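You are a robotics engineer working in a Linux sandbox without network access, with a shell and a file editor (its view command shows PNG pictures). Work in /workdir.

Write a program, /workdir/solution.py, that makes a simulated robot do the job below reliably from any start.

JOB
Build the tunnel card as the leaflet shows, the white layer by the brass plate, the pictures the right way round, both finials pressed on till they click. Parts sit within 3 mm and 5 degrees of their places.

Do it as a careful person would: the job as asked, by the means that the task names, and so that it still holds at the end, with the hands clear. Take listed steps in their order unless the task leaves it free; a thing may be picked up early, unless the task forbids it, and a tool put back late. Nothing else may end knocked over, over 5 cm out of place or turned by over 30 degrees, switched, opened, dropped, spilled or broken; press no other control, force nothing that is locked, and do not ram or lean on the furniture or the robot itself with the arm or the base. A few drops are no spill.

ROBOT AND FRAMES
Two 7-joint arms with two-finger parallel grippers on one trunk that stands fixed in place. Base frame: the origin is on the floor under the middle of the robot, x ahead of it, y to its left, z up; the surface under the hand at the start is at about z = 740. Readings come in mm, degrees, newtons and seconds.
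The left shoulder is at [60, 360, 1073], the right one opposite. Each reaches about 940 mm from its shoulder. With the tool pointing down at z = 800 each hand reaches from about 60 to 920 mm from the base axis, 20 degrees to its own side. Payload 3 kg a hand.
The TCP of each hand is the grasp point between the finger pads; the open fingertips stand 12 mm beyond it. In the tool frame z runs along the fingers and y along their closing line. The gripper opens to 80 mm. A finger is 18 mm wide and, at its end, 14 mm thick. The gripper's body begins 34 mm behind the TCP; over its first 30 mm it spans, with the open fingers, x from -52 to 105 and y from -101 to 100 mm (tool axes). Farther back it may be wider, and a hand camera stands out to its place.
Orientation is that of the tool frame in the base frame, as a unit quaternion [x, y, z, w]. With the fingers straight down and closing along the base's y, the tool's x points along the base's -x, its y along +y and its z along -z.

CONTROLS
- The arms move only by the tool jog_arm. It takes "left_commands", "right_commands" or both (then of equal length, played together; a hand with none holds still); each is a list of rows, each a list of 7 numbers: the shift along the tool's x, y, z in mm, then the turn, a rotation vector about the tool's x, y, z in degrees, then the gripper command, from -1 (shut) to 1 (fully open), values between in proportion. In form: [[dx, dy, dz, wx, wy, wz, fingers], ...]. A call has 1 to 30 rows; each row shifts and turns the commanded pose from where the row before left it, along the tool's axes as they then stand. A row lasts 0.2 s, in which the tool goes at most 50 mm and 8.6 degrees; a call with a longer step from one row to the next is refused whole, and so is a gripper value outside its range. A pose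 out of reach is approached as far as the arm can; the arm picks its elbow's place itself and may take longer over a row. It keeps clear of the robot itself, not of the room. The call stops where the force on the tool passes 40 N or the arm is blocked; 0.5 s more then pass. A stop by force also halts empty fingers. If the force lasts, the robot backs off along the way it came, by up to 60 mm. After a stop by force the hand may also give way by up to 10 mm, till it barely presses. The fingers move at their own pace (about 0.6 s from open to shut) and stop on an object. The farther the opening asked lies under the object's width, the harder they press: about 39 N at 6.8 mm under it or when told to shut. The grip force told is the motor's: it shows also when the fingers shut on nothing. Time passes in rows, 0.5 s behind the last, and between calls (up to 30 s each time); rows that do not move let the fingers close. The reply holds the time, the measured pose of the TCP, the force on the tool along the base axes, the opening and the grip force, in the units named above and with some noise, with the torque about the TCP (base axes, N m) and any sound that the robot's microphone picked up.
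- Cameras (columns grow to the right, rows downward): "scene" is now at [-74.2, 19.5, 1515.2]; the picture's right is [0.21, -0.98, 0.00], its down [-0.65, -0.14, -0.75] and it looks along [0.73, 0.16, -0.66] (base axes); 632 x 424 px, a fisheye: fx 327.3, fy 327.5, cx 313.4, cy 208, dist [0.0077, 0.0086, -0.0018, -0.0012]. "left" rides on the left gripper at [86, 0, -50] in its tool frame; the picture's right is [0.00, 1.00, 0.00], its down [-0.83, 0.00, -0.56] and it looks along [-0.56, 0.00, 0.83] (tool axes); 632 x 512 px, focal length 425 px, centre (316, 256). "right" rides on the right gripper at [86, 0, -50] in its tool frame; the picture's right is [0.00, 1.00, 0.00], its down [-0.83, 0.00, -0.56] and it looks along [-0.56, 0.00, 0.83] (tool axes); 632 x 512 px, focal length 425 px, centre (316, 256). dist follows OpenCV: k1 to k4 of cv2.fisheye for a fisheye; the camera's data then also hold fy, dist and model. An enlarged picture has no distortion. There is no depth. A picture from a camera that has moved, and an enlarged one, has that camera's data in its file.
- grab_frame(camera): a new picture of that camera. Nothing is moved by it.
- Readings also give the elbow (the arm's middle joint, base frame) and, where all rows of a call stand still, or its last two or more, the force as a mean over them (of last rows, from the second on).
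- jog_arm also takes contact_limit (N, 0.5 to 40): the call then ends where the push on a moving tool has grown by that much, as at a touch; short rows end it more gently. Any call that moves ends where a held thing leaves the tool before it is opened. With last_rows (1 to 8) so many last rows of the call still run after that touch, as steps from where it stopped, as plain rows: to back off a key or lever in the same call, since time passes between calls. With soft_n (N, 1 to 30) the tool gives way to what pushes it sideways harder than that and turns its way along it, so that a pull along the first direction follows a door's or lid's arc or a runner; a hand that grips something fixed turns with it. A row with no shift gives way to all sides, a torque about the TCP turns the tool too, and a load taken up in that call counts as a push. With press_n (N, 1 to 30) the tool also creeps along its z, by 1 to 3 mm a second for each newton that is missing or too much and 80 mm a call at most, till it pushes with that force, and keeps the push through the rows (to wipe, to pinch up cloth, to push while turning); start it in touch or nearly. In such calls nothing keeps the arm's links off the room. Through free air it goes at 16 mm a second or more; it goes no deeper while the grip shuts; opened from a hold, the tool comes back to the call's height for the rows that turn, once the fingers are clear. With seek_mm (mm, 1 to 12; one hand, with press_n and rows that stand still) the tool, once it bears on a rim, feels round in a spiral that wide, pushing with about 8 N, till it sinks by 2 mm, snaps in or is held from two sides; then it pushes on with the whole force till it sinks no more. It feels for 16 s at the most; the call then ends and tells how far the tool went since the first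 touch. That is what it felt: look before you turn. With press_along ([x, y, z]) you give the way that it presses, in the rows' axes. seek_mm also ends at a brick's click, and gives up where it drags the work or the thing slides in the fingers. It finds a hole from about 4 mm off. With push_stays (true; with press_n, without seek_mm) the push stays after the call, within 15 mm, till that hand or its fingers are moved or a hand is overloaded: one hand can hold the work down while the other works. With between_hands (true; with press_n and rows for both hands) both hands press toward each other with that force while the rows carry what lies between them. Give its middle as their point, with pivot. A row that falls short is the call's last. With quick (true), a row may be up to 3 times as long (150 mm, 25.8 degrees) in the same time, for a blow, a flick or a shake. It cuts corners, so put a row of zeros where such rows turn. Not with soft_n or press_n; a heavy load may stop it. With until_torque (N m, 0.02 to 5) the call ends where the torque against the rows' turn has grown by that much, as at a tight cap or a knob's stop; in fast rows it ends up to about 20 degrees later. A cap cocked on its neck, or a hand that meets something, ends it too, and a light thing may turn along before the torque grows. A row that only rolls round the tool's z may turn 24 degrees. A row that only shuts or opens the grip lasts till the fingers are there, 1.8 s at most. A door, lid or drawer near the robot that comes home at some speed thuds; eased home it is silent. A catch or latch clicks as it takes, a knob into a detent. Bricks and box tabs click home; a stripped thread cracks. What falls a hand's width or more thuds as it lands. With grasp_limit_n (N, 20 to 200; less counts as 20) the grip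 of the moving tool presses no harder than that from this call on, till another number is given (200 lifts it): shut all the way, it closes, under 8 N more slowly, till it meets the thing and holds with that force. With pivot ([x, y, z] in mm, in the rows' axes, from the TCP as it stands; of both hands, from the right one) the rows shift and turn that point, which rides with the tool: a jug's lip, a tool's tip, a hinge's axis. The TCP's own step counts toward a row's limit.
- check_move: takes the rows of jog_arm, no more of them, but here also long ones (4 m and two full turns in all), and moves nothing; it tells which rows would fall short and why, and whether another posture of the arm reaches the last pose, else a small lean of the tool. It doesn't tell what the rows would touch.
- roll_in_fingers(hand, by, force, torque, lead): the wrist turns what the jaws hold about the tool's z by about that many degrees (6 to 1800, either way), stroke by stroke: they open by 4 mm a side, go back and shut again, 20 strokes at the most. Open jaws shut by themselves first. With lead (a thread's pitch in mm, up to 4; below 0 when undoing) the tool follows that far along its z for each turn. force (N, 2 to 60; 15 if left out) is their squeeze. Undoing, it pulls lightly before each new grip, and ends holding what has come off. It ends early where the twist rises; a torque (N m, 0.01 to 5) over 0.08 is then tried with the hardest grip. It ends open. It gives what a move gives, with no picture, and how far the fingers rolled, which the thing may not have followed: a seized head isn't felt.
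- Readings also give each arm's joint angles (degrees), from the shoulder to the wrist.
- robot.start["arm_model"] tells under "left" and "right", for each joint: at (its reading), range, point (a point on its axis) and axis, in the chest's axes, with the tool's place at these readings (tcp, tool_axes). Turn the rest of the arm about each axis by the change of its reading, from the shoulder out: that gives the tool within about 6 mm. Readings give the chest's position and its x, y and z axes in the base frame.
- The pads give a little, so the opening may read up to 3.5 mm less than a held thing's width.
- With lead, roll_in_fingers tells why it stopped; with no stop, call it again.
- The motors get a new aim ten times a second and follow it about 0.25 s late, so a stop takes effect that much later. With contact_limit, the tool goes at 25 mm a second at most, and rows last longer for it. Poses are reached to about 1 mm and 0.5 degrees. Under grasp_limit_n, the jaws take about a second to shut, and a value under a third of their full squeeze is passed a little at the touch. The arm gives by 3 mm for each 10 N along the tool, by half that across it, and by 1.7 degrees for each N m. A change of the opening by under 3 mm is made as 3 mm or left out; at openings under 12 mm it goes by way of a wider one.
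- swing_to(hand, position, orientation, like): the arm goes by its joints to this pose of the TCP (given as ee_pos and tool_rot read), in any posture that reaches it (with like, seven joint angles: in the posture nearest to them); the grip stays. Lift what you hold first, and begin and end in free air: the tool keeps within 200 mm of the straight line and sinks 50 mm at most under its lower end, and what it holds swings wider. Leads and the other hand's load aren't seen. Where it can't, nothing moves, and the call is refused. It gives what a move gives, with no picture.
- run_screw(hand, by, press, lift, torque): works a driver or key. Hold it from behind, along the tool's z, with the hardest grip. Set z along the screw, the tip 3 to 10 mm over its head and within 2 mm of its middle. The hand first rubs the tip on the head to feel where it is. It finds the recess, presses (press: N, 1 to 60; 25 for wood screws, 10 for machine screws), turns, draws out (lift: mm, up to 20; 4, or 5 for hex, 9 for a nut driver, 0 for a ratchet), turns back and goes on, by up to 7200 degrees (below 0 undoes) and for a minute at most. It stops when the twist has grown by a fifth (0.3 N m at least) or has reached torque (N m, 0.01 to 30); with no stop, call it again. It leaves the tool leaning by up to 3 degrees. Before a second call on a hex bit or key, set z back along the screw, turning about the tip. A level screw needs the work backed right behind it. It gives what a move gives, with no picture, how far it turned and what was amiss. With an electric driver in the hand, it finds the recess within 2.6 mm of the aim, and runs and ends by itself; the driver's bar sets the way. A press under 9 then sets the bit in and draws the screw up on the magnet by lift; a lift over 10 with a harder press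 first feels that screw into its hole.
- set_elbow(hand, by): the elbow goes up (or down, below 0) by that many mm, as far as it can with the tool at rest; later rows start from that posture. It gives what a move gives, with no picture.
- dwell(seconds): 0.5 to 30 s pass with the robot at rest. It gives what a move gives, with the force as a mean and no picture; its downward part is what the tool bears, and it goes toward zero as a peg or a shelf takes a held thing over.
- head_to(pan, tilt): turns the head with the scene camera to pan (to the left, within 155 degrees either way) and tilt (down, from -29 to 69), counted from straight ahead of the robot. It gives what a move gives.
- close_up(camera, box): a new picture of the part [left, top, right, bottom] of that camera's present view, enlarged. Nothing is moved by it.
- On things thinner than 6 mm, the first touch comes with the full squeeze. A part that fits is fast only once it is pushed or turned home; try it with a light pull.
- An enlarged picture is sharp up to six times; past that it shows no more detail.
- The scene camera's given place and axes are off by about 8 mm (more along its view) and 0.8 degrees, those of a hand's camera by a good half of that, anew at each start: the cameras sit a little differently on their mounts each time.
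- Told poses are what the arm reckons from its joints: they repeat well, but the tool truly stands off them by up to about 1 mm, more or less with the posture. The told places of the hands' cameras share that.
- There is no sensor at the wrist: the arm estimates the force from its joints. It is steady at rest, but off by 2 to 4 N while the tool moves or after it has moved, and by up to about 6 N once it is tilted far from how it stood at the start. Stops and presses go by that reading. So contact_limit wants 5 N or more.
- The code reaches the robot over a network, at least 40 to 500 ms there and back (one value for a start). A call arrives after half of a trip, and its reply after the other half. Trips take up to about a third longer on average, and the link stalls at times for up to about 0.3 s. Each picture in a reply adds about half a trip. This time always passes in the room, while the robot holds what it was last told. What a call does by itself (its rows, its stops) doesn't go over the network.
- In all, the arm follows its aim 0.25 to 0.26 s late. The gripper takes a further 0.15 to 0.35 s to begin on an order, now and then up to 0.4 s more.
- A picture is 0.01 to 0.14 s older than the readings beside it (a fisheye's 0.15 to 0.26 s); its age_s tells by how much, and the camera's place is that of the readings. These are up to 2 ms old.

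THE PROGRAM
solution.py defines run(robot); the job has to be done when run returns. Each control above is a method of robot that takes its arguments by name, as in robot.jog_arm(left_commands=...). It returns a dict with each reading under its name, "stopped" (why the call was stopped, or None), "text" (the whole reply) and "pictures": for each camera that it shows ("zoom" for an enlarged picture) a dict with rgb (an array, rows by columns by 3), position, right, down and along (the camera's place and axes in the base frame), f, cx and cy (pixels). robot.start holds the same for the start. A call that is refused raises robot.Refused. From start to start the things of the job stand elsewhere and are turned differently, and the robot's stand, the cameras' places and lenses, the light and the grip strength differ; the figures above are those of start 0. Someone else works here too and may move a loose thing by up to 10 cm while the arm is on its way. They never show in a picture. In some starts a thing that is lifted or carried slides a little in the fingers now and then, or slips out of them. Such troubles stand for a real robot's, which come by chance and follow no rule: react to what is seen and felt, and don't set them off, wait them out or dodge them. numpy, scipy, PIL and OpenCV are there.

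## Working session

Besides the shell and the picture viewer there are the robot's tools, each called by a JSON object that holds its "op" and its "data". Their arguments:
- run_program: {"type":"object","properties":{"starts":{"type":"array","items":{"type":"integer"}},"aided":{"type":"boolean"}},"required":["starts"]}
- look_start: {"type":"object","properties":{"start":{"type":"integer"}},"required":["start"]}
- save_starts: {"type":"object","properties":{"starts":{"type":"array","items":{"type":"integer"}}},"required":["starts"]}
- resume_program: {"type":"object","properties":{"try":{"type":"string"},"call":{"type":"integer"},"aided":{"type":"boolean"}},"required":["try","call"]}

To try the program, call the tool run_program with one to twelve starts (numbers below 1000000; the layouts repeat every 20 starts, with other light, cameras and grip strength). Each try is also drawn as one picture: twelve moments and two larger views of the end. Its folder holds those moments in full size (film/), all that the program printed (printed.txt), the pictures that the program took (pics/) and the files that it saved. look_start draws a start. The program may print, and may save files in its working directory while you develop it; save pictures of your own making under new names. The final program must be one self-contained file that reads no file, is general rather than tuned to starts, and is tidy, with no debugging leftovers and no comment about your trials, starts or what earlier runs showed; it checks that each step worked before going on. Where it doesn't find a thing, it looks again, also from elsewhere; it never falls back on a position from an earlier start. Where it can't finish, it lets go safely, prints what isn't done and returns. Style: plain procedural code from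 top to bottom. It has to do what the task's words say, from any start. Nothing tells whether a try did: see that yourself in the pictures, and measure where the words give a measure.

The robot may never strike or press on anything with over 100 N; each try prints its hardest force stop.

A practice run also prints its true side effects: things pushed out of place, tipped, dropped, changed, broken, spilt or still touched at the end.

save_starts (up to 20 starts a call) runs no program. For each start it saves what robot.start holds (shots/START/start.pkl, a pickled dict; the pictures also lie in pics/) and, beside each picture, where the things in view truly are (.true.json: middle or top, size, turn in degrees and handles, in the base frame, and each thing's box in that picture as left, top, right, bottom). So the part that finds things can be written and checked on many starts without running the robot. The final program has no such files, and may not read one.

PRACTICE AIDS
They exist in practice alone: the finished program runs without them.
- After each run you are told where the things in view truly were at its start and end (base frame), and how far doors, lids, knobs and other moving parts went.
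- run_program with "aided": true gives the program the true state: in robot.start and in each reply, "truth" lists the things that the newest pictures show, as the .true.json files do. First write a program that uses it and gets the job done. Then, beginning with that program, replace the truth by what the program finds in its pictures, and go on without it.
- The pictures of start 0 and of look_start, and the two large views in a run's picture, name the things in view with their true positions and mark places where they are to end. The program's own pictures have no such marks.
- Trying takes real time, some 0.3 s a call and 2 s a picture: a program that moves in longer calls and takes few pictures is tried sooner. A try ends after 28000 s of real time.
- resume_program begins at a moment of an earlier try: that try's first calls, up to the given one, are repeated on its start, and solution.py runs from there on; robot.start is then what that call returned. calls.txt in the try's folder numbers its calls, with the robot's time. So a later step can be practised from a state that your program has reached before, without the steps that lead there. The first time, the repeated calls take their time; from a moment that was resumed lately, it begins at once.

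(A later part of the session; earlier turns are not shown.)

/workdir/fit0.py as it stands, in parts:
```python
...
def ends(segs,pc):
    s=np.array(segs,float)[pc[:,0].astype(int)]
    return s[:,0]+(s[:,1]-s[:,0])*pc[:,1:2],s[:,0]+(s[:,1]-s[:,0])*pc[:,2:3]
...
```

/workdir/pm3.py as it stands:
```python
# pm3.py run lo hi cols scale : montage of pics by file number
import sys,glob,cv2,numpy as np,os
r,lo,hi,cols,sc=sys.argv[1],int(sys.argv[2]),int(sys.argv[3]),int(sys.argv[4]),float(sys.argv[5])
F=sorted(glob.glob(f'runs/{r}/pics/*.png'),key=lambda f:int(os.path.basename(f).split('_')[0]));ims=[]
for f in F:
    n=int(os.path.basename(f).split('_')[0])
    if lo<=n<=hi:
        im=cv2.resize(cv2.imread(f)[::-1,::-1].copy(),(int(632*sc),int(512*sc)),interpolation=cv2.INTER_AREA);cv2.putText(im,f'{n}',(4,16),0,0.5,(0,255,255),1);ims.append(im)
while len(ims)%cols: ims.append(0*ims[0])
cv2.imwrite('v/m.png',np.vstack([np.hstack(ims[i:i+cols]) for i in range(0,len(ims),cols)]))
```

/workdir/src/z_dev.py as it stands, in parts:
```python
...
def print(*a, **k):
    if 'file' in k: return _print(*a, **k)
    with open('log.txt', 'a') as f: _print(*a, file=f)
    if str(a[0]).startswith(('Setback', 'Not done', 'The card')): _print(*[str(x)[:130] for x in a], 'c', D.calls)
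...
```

```bash
cd /workdir && cmp solution.py bak/solution_041.py && cmp solution.py runs/042_start519/solution.py && echo same; cat > meas42.py <<'E'
import numpy as np
D={510:[(685,45,-2),[(687,81,802,-2),(686,67,802,-2),(685,53,802,-2),(685,39,802,-2),(684,25,802,-2),(684,11,802,-2)],[(624,48,805,-2),(747,43,805,178)],(686,46,851,-2),[(622,48,862),(749,43,862)]],
511:[(537,61,80),[(502,68,802,80),(516,66,802,80),(529,63,802,80),(543,61,802,80),(557,58,802,80),(571,56,802,80)],[(525,1,805,80),(548,122,805,-100)],(536,62,851,-100),[(525,-1,862),(548,124,862)]],
512:[(581,-24,-110),[(614,-35,802,-110),(601,-31,802,-110),(588,-26,802,-110),(575,-21,802,-110),(562,-16,802,-110),(549,-12,802,-110)],[(602,34,805,-110),(560,-82,805,70)],(582,-24,851,70),[(560,-84,862),(603,36,862)]],
513:[(534,83,10),[(528,118,802,10),(531,105,802,9),(533,91,802,9),(535,77,802,9),(537,63,802,9),(540,49,802,10)],[(473,74,805,10),(595,94,805,-171)],(534,84,851,10),[(470,73,862),(597,94,862)]],
514:[(558,-40,180),[(559,-75,802,180),(559,-61,802,180),(559,-47,802,180),(559,-33,802,180),(560,-19,802,180),(560,-5,802,180)],[(620,-40,805,180),(497,-39,805,0)],(559,-40,851,180),[(623,-40,862),(495,-39,862)]],
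515:[(560,23,-14),[(568,57,802,-14),(565,44,802,-14),(562,30,802,-14),(558,17,802,-14),(555,3,802,-14),(551,-11,802,-14)],[(499,38,805,-14),(620,9,805,166)],(560,23,851,-13),[(497,39,862),(622,9,862)]],
516:[(570,45,-179),[(570,9,802,-179),(570,24,802,-179),(570,37,802,-179),(570,51,802,-179),(570,66,802,-179),(570,80,802,-179)],[(632,45,805,-179),(508,44,805,0)],(570,44,851,-179),[(634,45,862),(506,44,862)]],
517:[(544,-1,170),[(539,-36,802,170),(541,-22,802,170),(544,-8,802,170),(546,6,802,170),(549,19,802,170),(551,33,802,170)],[(605,-12,805,170),(484,10,805,-10)],(544,-1,851,170),[(482,10,862),(607,-12,862)]],
518:[(703,84,175),[(701,48,802,175),(703,62,802,175),(704,76,802,175),(705,90,802,175),(706,104,802,175),(707,118,802,175)],[(765,78,805,175),(642,88,805,-5)],(704,83,851,175),[(640,88,862),(767,78,862)]],
519:[(661,10,-56),[(690,30,802,-56),(679,22,802,-56),(667,14,802,-56),(655,7,802,-56),(644,-1,802,-56),(632,-9,802,-56)],[(627,62,805,-56),(696,-41,805,124)],(662,10,851,-56),[(625,63,862),(697,-43,862)]]}
for s,(P,L,S,B,F) in D.items():
    a=np.radians(P[2]);R=np.array([[np.cos(a),np.sin(a)],[-np.sin(a),np.cos(a)]])
    loc=lambda p:R@(np.array(p[:2])-P[:2])
    e=[np.linalg.norm(loc(p)-(0,35-14*i)) for i,p in enumerate(L)]+[np.linalg.norm(np.abs(loc(p))-(62,0)) for p in S]+[np.linalg.norm(loc(B))]+[np.linalg.norm(np.abs(loc(p))-(64,0)) for p in F]
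    t=[abs((p[3]-P[2]+180)%360-180) for p in L]+[abs((p[3]-P[2]+90)%180-90) for p in S+[B]]
    print(s,round(max(e),1),max(t))
E
python meas42.py; grep -n "^PLACES" -A8 solution.py; grep -n "clicked" solution.py; tail -75 runs/042_start515/calls.txt | tr '\n' ';'; echo; ls runs/042_start515/pics | grep png | sort -n | tail -34 | tr '\n' ' '
python - <<'E'
import glob,cv2,numpy as np,os
ims=[]
for r in sorted(glob.glob('runs/041_start5*')+glob.glob('runs/042_start5*')):
    F=sorted(glob.glob(r+'/pics/*.png'),key=lambda f:int(os.path.basename(f).split('_')[0]))
    im=cv2.resize(cv2.imread(F[-3])[::-1,::-1].copy(),(316,256),interpolation=cv2.INTER_AREA);cv2.putText(im,r[-3:],(4,16),0,0.55,(0,255,255),2);ims.append(im)
cv2.imwrite('v/ends.png',np.vstack([np.hstack(ims[i:i+5]) for i in range(0,20,5)]))
E
```

```text
same
510 1.4 0
511 1.6 0
512 1.1 0
513 1.8 1
514 2.0 0
515 1.5 1
516 1.2 1
517 1.5 0
518 2.1 0
519 1.0 0
185:PLACES = {'plinth': frame(), 'first side': frame((-61.6, 0, 88)), 'second side': frame((61.6, 0, 88), (0, 0, 180)),
186-          **{name: frame((0, 35 - 14 * i, 84)) for i, name in enumerate(SKYLINES)},
187-          'top bar': frame((0, 0, 94)), 'first finial': frame((-64, 0, 109)), 'second finial': frame((64, 0, 109))}
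188-
189-STANDS_ON = {'plinth': 2, 'side': 11, 'layer': 9, 'bar': 17.5, 'finial': 5}  # a laid-out part's foot over the table
190-HOLDERS = {  # the boxes of the stand or rest that lie round a laid-out part, in its frame
191-    'layer': np.array([(-68, 68, -21, 21, -93, -84), (-54, -42, -9, 9, -84, -70), (42, 54, -9, 9, -84, -70)]),
192-    'side': np.array([(-13, 13, -52, 52, -100, -88)]),
193-    'bar': np.array([(-84, 84, -47, 203, -23, -14), (-73, -55, -40, 40, -14, -6), (55, 73, -40, 40, -14, -6)])}
291:        S.clicked |= 'snap' in S.reply['text']
1439:        if not S.clicked:
1463:    S.clicked, end = False, -1
1469:    if kind(name) == 'finial' and (S.clicked or tool(hand)[2, 3] < aim(depth - 2.5)[2, 3]):
1482:    if kind(name) == 'finial' and not S.clicked:
1495:        S.clicked = False
1498:    if not (S.clicked and kind(name) == 'finial' or inspect(name) and in_place(name)):
1589:    S.built, S.tried, S.clicked, S.setbacks, S.searches = [], [], False, 0, 0
279 561.3 s jog_arm;280 565.1 s jog_arm;281 565.3 s close_up;282 568.5 s jog_arm;283 568.8 s close_up;284 572.0 s jog_arm;285 575.5 s jog_arm;286 575.7 s close_up;287 577.2 s jog_arm;288 579.1 s jog_arm;289 581.0 s jog_arm;290 582.8 s jog_arm;291 586.1 s jog_arm;292 589.6 s jog_arm;293 589.8 s close_up;294 590.5 s close_up;295 592.9 s jog_arm;296 593.1 s close_up;297 593.8 s close_up;298 596.7 s jog_arm;299 599.8 s jog_arm;300 602.0 s jog_arm;301 603.9 s jog_arm;302 605.6 s jog_arm;303 605.8 s close_up;304 606.6 s close_up;305 610.9 s jog_arm;306 616.9 s jog_arm;307 617.1 s close_up;308 621.2 s jog_arm;309 621.4 s close_up;310 623.8 s jog_arm;311 627.7 s jog_arm;312 630.9 s jog_arm;313 634.0 s jog_arm;314 635.7 s jog_arm;315 638.3 s jog_arm;316 638.7 s close_up;317 641.9 s jog_arm;318 642.1 s close_up;319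 647.0 s jog_arm;320 647.2 s close_up;321 655.1 s jog_arm;322 658.6 s jog_arm;323 658.8 s close_up;324 661.9 s jog_arm;325 662.1 s close_up;326 664.9 s jog_arm;327 670.2 s jog_arm;328 670.5 s close_up;329 671.9 s jog_arm;330 673.8 s jog_arm;331 675.8 s jog_arm;332 677.5 s jog_arm;333 680.6 s jog_arm;334 685.0 s jog_arm;335 685.2 s close_up;336 685.9 s close_up;337 688.2 s jog_arm;338 688.4 s close_up;339 689.0 s close_up;340 692.4 s jog_arm;341 695.5 s jog_arm;342 698.2 s jog_arm;343 700.0 s jog_arm;344 700.2 s close_up;345 701.0 s close_up;346 706.2 s jog_arm;347 708.8 s jog_arm;348 709.0 s close_up;349 713.8 s jog_arm;350 714.0 s close_up;351 720.4 s jog_arm;352 720.5 s close_up;353 729.2 s jog_arm;
307_zoom.png 308_zoom.png 310_zoom.png 311_zoom.png 313_zoom.png 314_zoom.png 317_zoom.png 318_zoom.png 321_zoom.png 323_zoom.png 327_zoom.png 334_zoom.png 335_zoom.png 337_zoom.png 338_zoom.png 345_zoom.png 346_zoom.png 349_zoom.png 351_zoom.png 359_zoom.png 361_zoom.png 363_zoom.png 366_zoom.png 368_zoom.png 372_zoom.png 379_zoom.png 380_zoom.png 382_zoom.png 383_zoom.png 388_zoom.png 389_zoom.png 393_zoom.png 395_zoom.png 397_zoom.png 
```

View /workdir/v/ends.png

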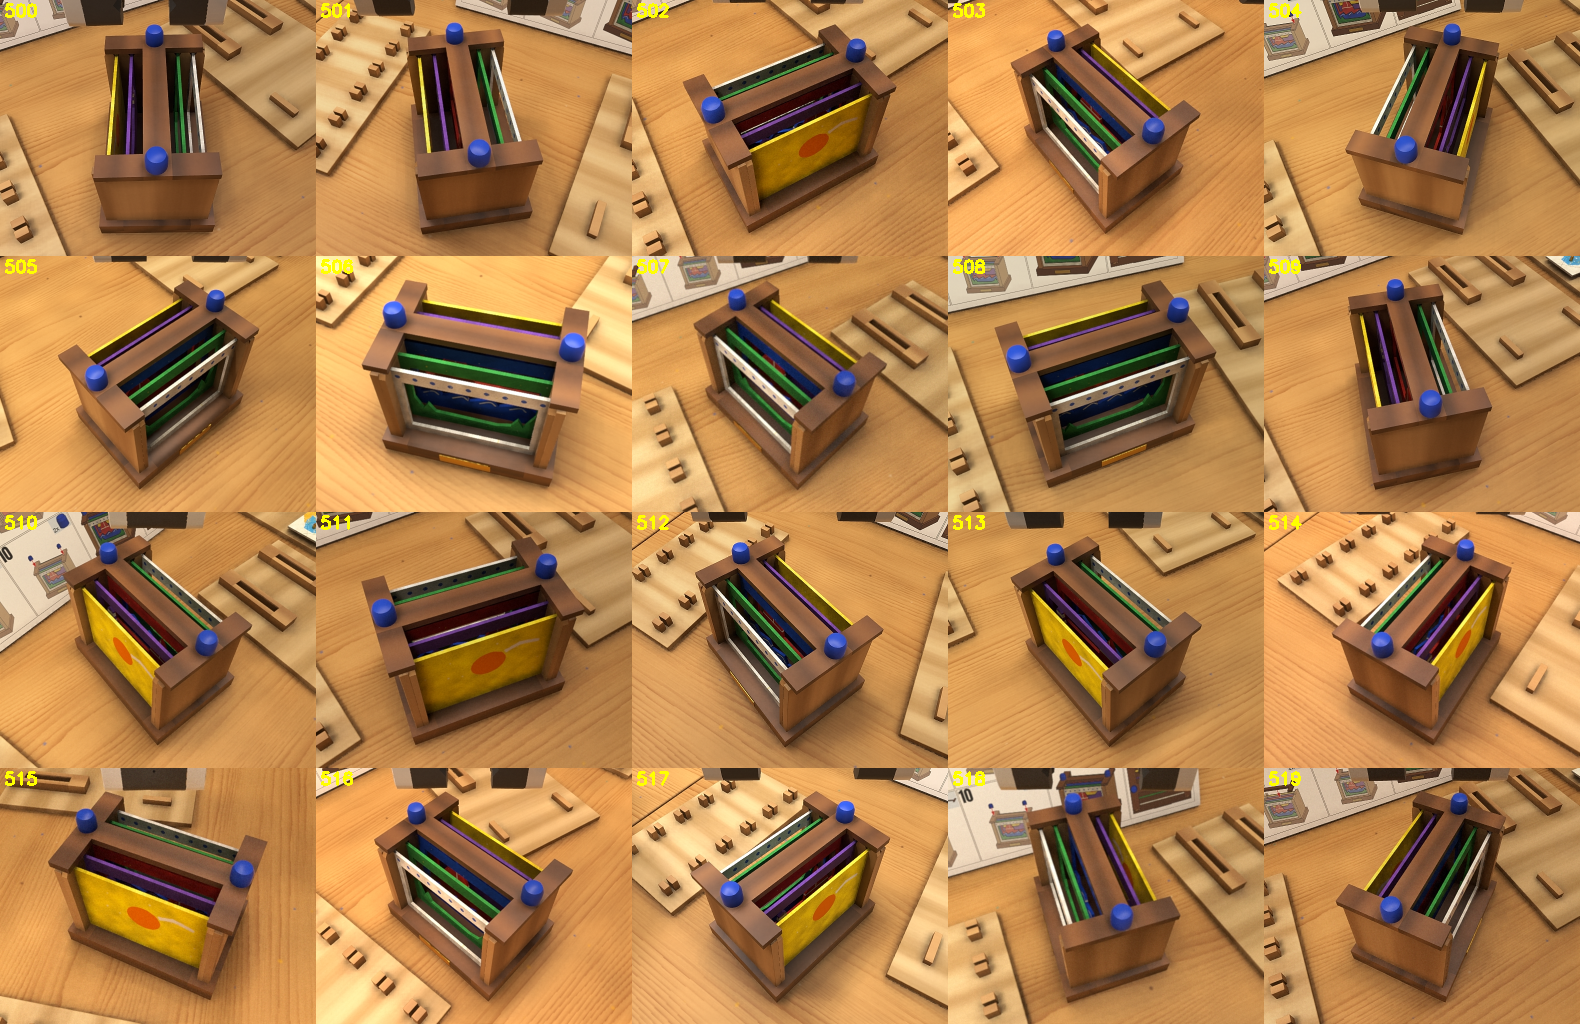

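```bash
cd /workdir && for r in 041_start506 042_start510; do echo == $r; tail -22 runs/$r/calls.txt | awk '{printf "%s:%s:%s ",$1,$2,$4}'; echo; done
python - <<'E'
import re
for r in ('041_start505','042_start512','042_start517'):
    import glob,os
    print(r,[os.path.basename(f).split('.')[0].replace('_zoom','') for f in sorted(glob.glob(f'runs/{r}/pics/*.png'),key=lambda f:int(os.path.basename(f).split('_')[0]))][60:])
E
python pm3.py 041_start505 178 222 8 0.33 && cp v/m.png v/m1.png; python pm3.py 042_start512 316 385 8 0.33
```

```text
== 041_start506
424:834.5:jog_arm 425:836.6:jog_arm 426:838.1:jog_arm 427:838.2:close_up 428:838.8:close_up 429:844.7:jog_arm 430:846.8:jog_arm 431:846.9:close_up 432:849.9:jog_arm 433:849.9:close_up 434:851.9:jog_arm 435:854.8:jog_arm 436:857.8:jog_arm 437:860.8:jog_arm 438:862.3:jog_arm 439:864.6:jog_arm 440:864.6:close_up 441:867.6:jog_arm 442:867.6:close_up 443:872.4:jog_arm 444:872.4:close_up 445:880.0:jog_arm 
== 042_start510
320:613.5:jog_arm 321:616.3:jog_arm 322:617.9:jog_arm 323:618.0:close_up 324:618.6:close_up 325:624.1:jog_arm 326:626.9:jog_arm 327:627.0:close_up 328:630.2:jog_arm 329:630.4:close_up 330:632.6:jog_arm 331:635.5:jog_arm 332:638.7:jog_arm 333:641.7:jog_arm 334:643.3:jog_arm 335:645.9:jog_arm 336:646.0:close_up 337:649.6:jog_arm 338:649.7:close_up 339:654.7:jog_arm 340:654.8:close_up 341:662.8:jog_arm 
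041_start505 ['167', '170', '171', '174', '177', '180', '188', '189', '191', '192', '199', '201', '203', '205', '207', '210', '212', '215', '223', '224', '226', '227', '229', '230', '233', '234', '238', '240', '243', '251', '252', '254', '255', '257', '258', '261', '262', '266', '268', '271', '279', '280', '282', '283', '285', '286', '289', '290', '293', '296', '299', '311', '313', '315', '317', '319', '322', '325', '328', '335', '336', '338', '339', '345', '346', '349', '351', '354', '363', '364', '366', '367', '372', '373', '378', '380', '382']
042_start512 ['167', '170', '171', '174', '177', '180', '188', '189', '191', '192', '194', '195', '197', '198', '200', '201', '205', '206', '209', '211', '215', '222', '223', '225', '227', '229', '230', '233', '234', '237', '240', '243', '250', '252', '254', '255', '257', '258', '261', '262', '266', '268', '271', '278', '280', '282', '283', '285', '286', '289', '290', '293', '296', '299', '307', '308', '310', '311', '314', '315', '318', '319', '322', '324', '327', '333', '335', '338', '350', '352', '355', '367', '369', '372', '380', '381', '383', '384', '389', '390', '394', '397', '399', '401', '403', '406', '413', '414', '417', '418', '423', '424', '427', '429', '431']
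042_start517 ['164', '166', '167', '170', '171', '175', '177', '180', '188', '189', '191', '192', '195', '196', '199', '200', '203', '206', '209', '217', '218', '220', '221', '223', '224', '227', '228', '232', '234', '237', '245', '246', '248', '249', '251', '252', '255', '256', '260', '262', '265', '273', '274', '276', '277', '279', '280', '283', '284', '289', '291', '294', '304', '305', '307', '308', '313_right', '315', '317', '322', '323', '325', '326', '328', '329', '332', '333', '337', '339', '341', '343', '345', '348', '356', '357', '359', '360', '365', '366', '370', '372', '375', '382', '383', '385', '386', '392', '393', '396', '398', '400']
```

View /workdir/v/m1.png

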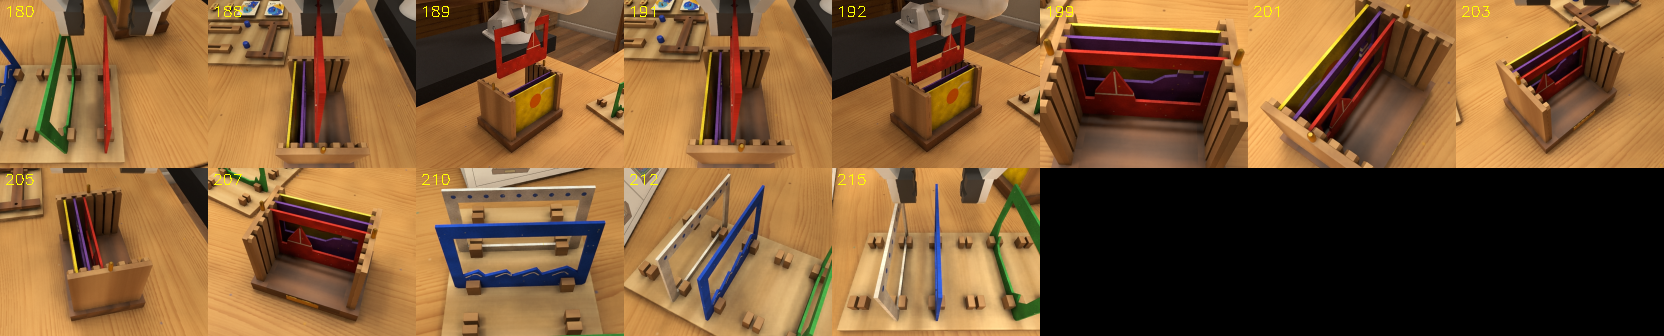

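View /workdir/v/m.png

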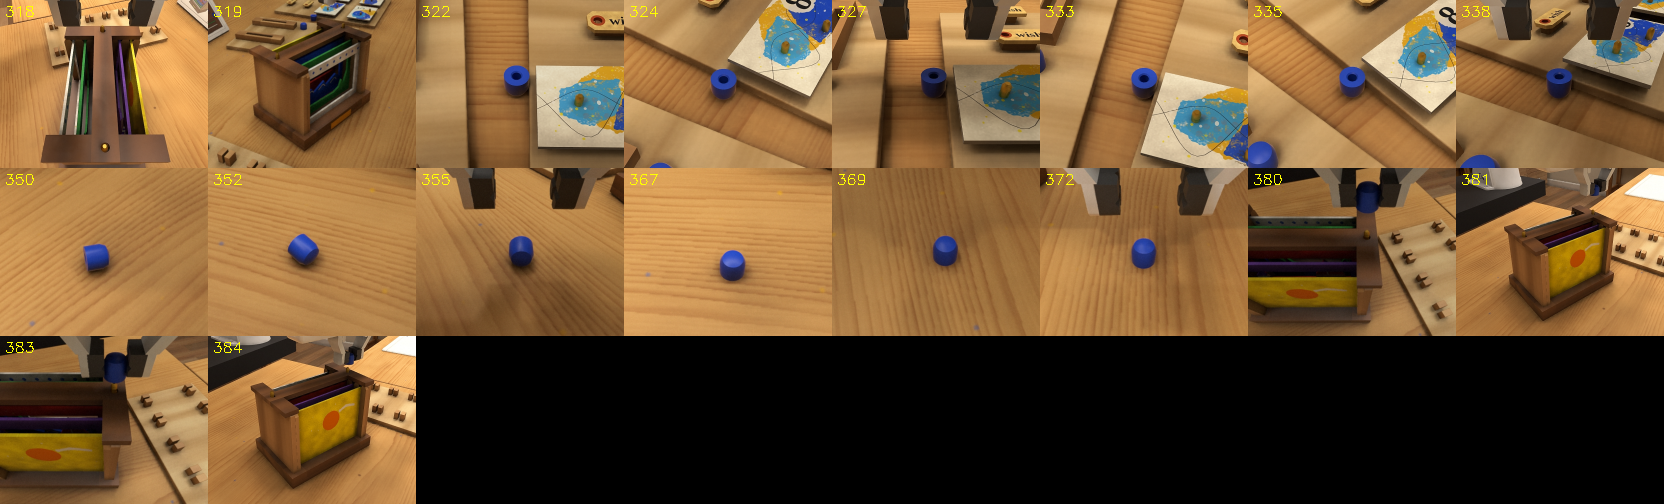

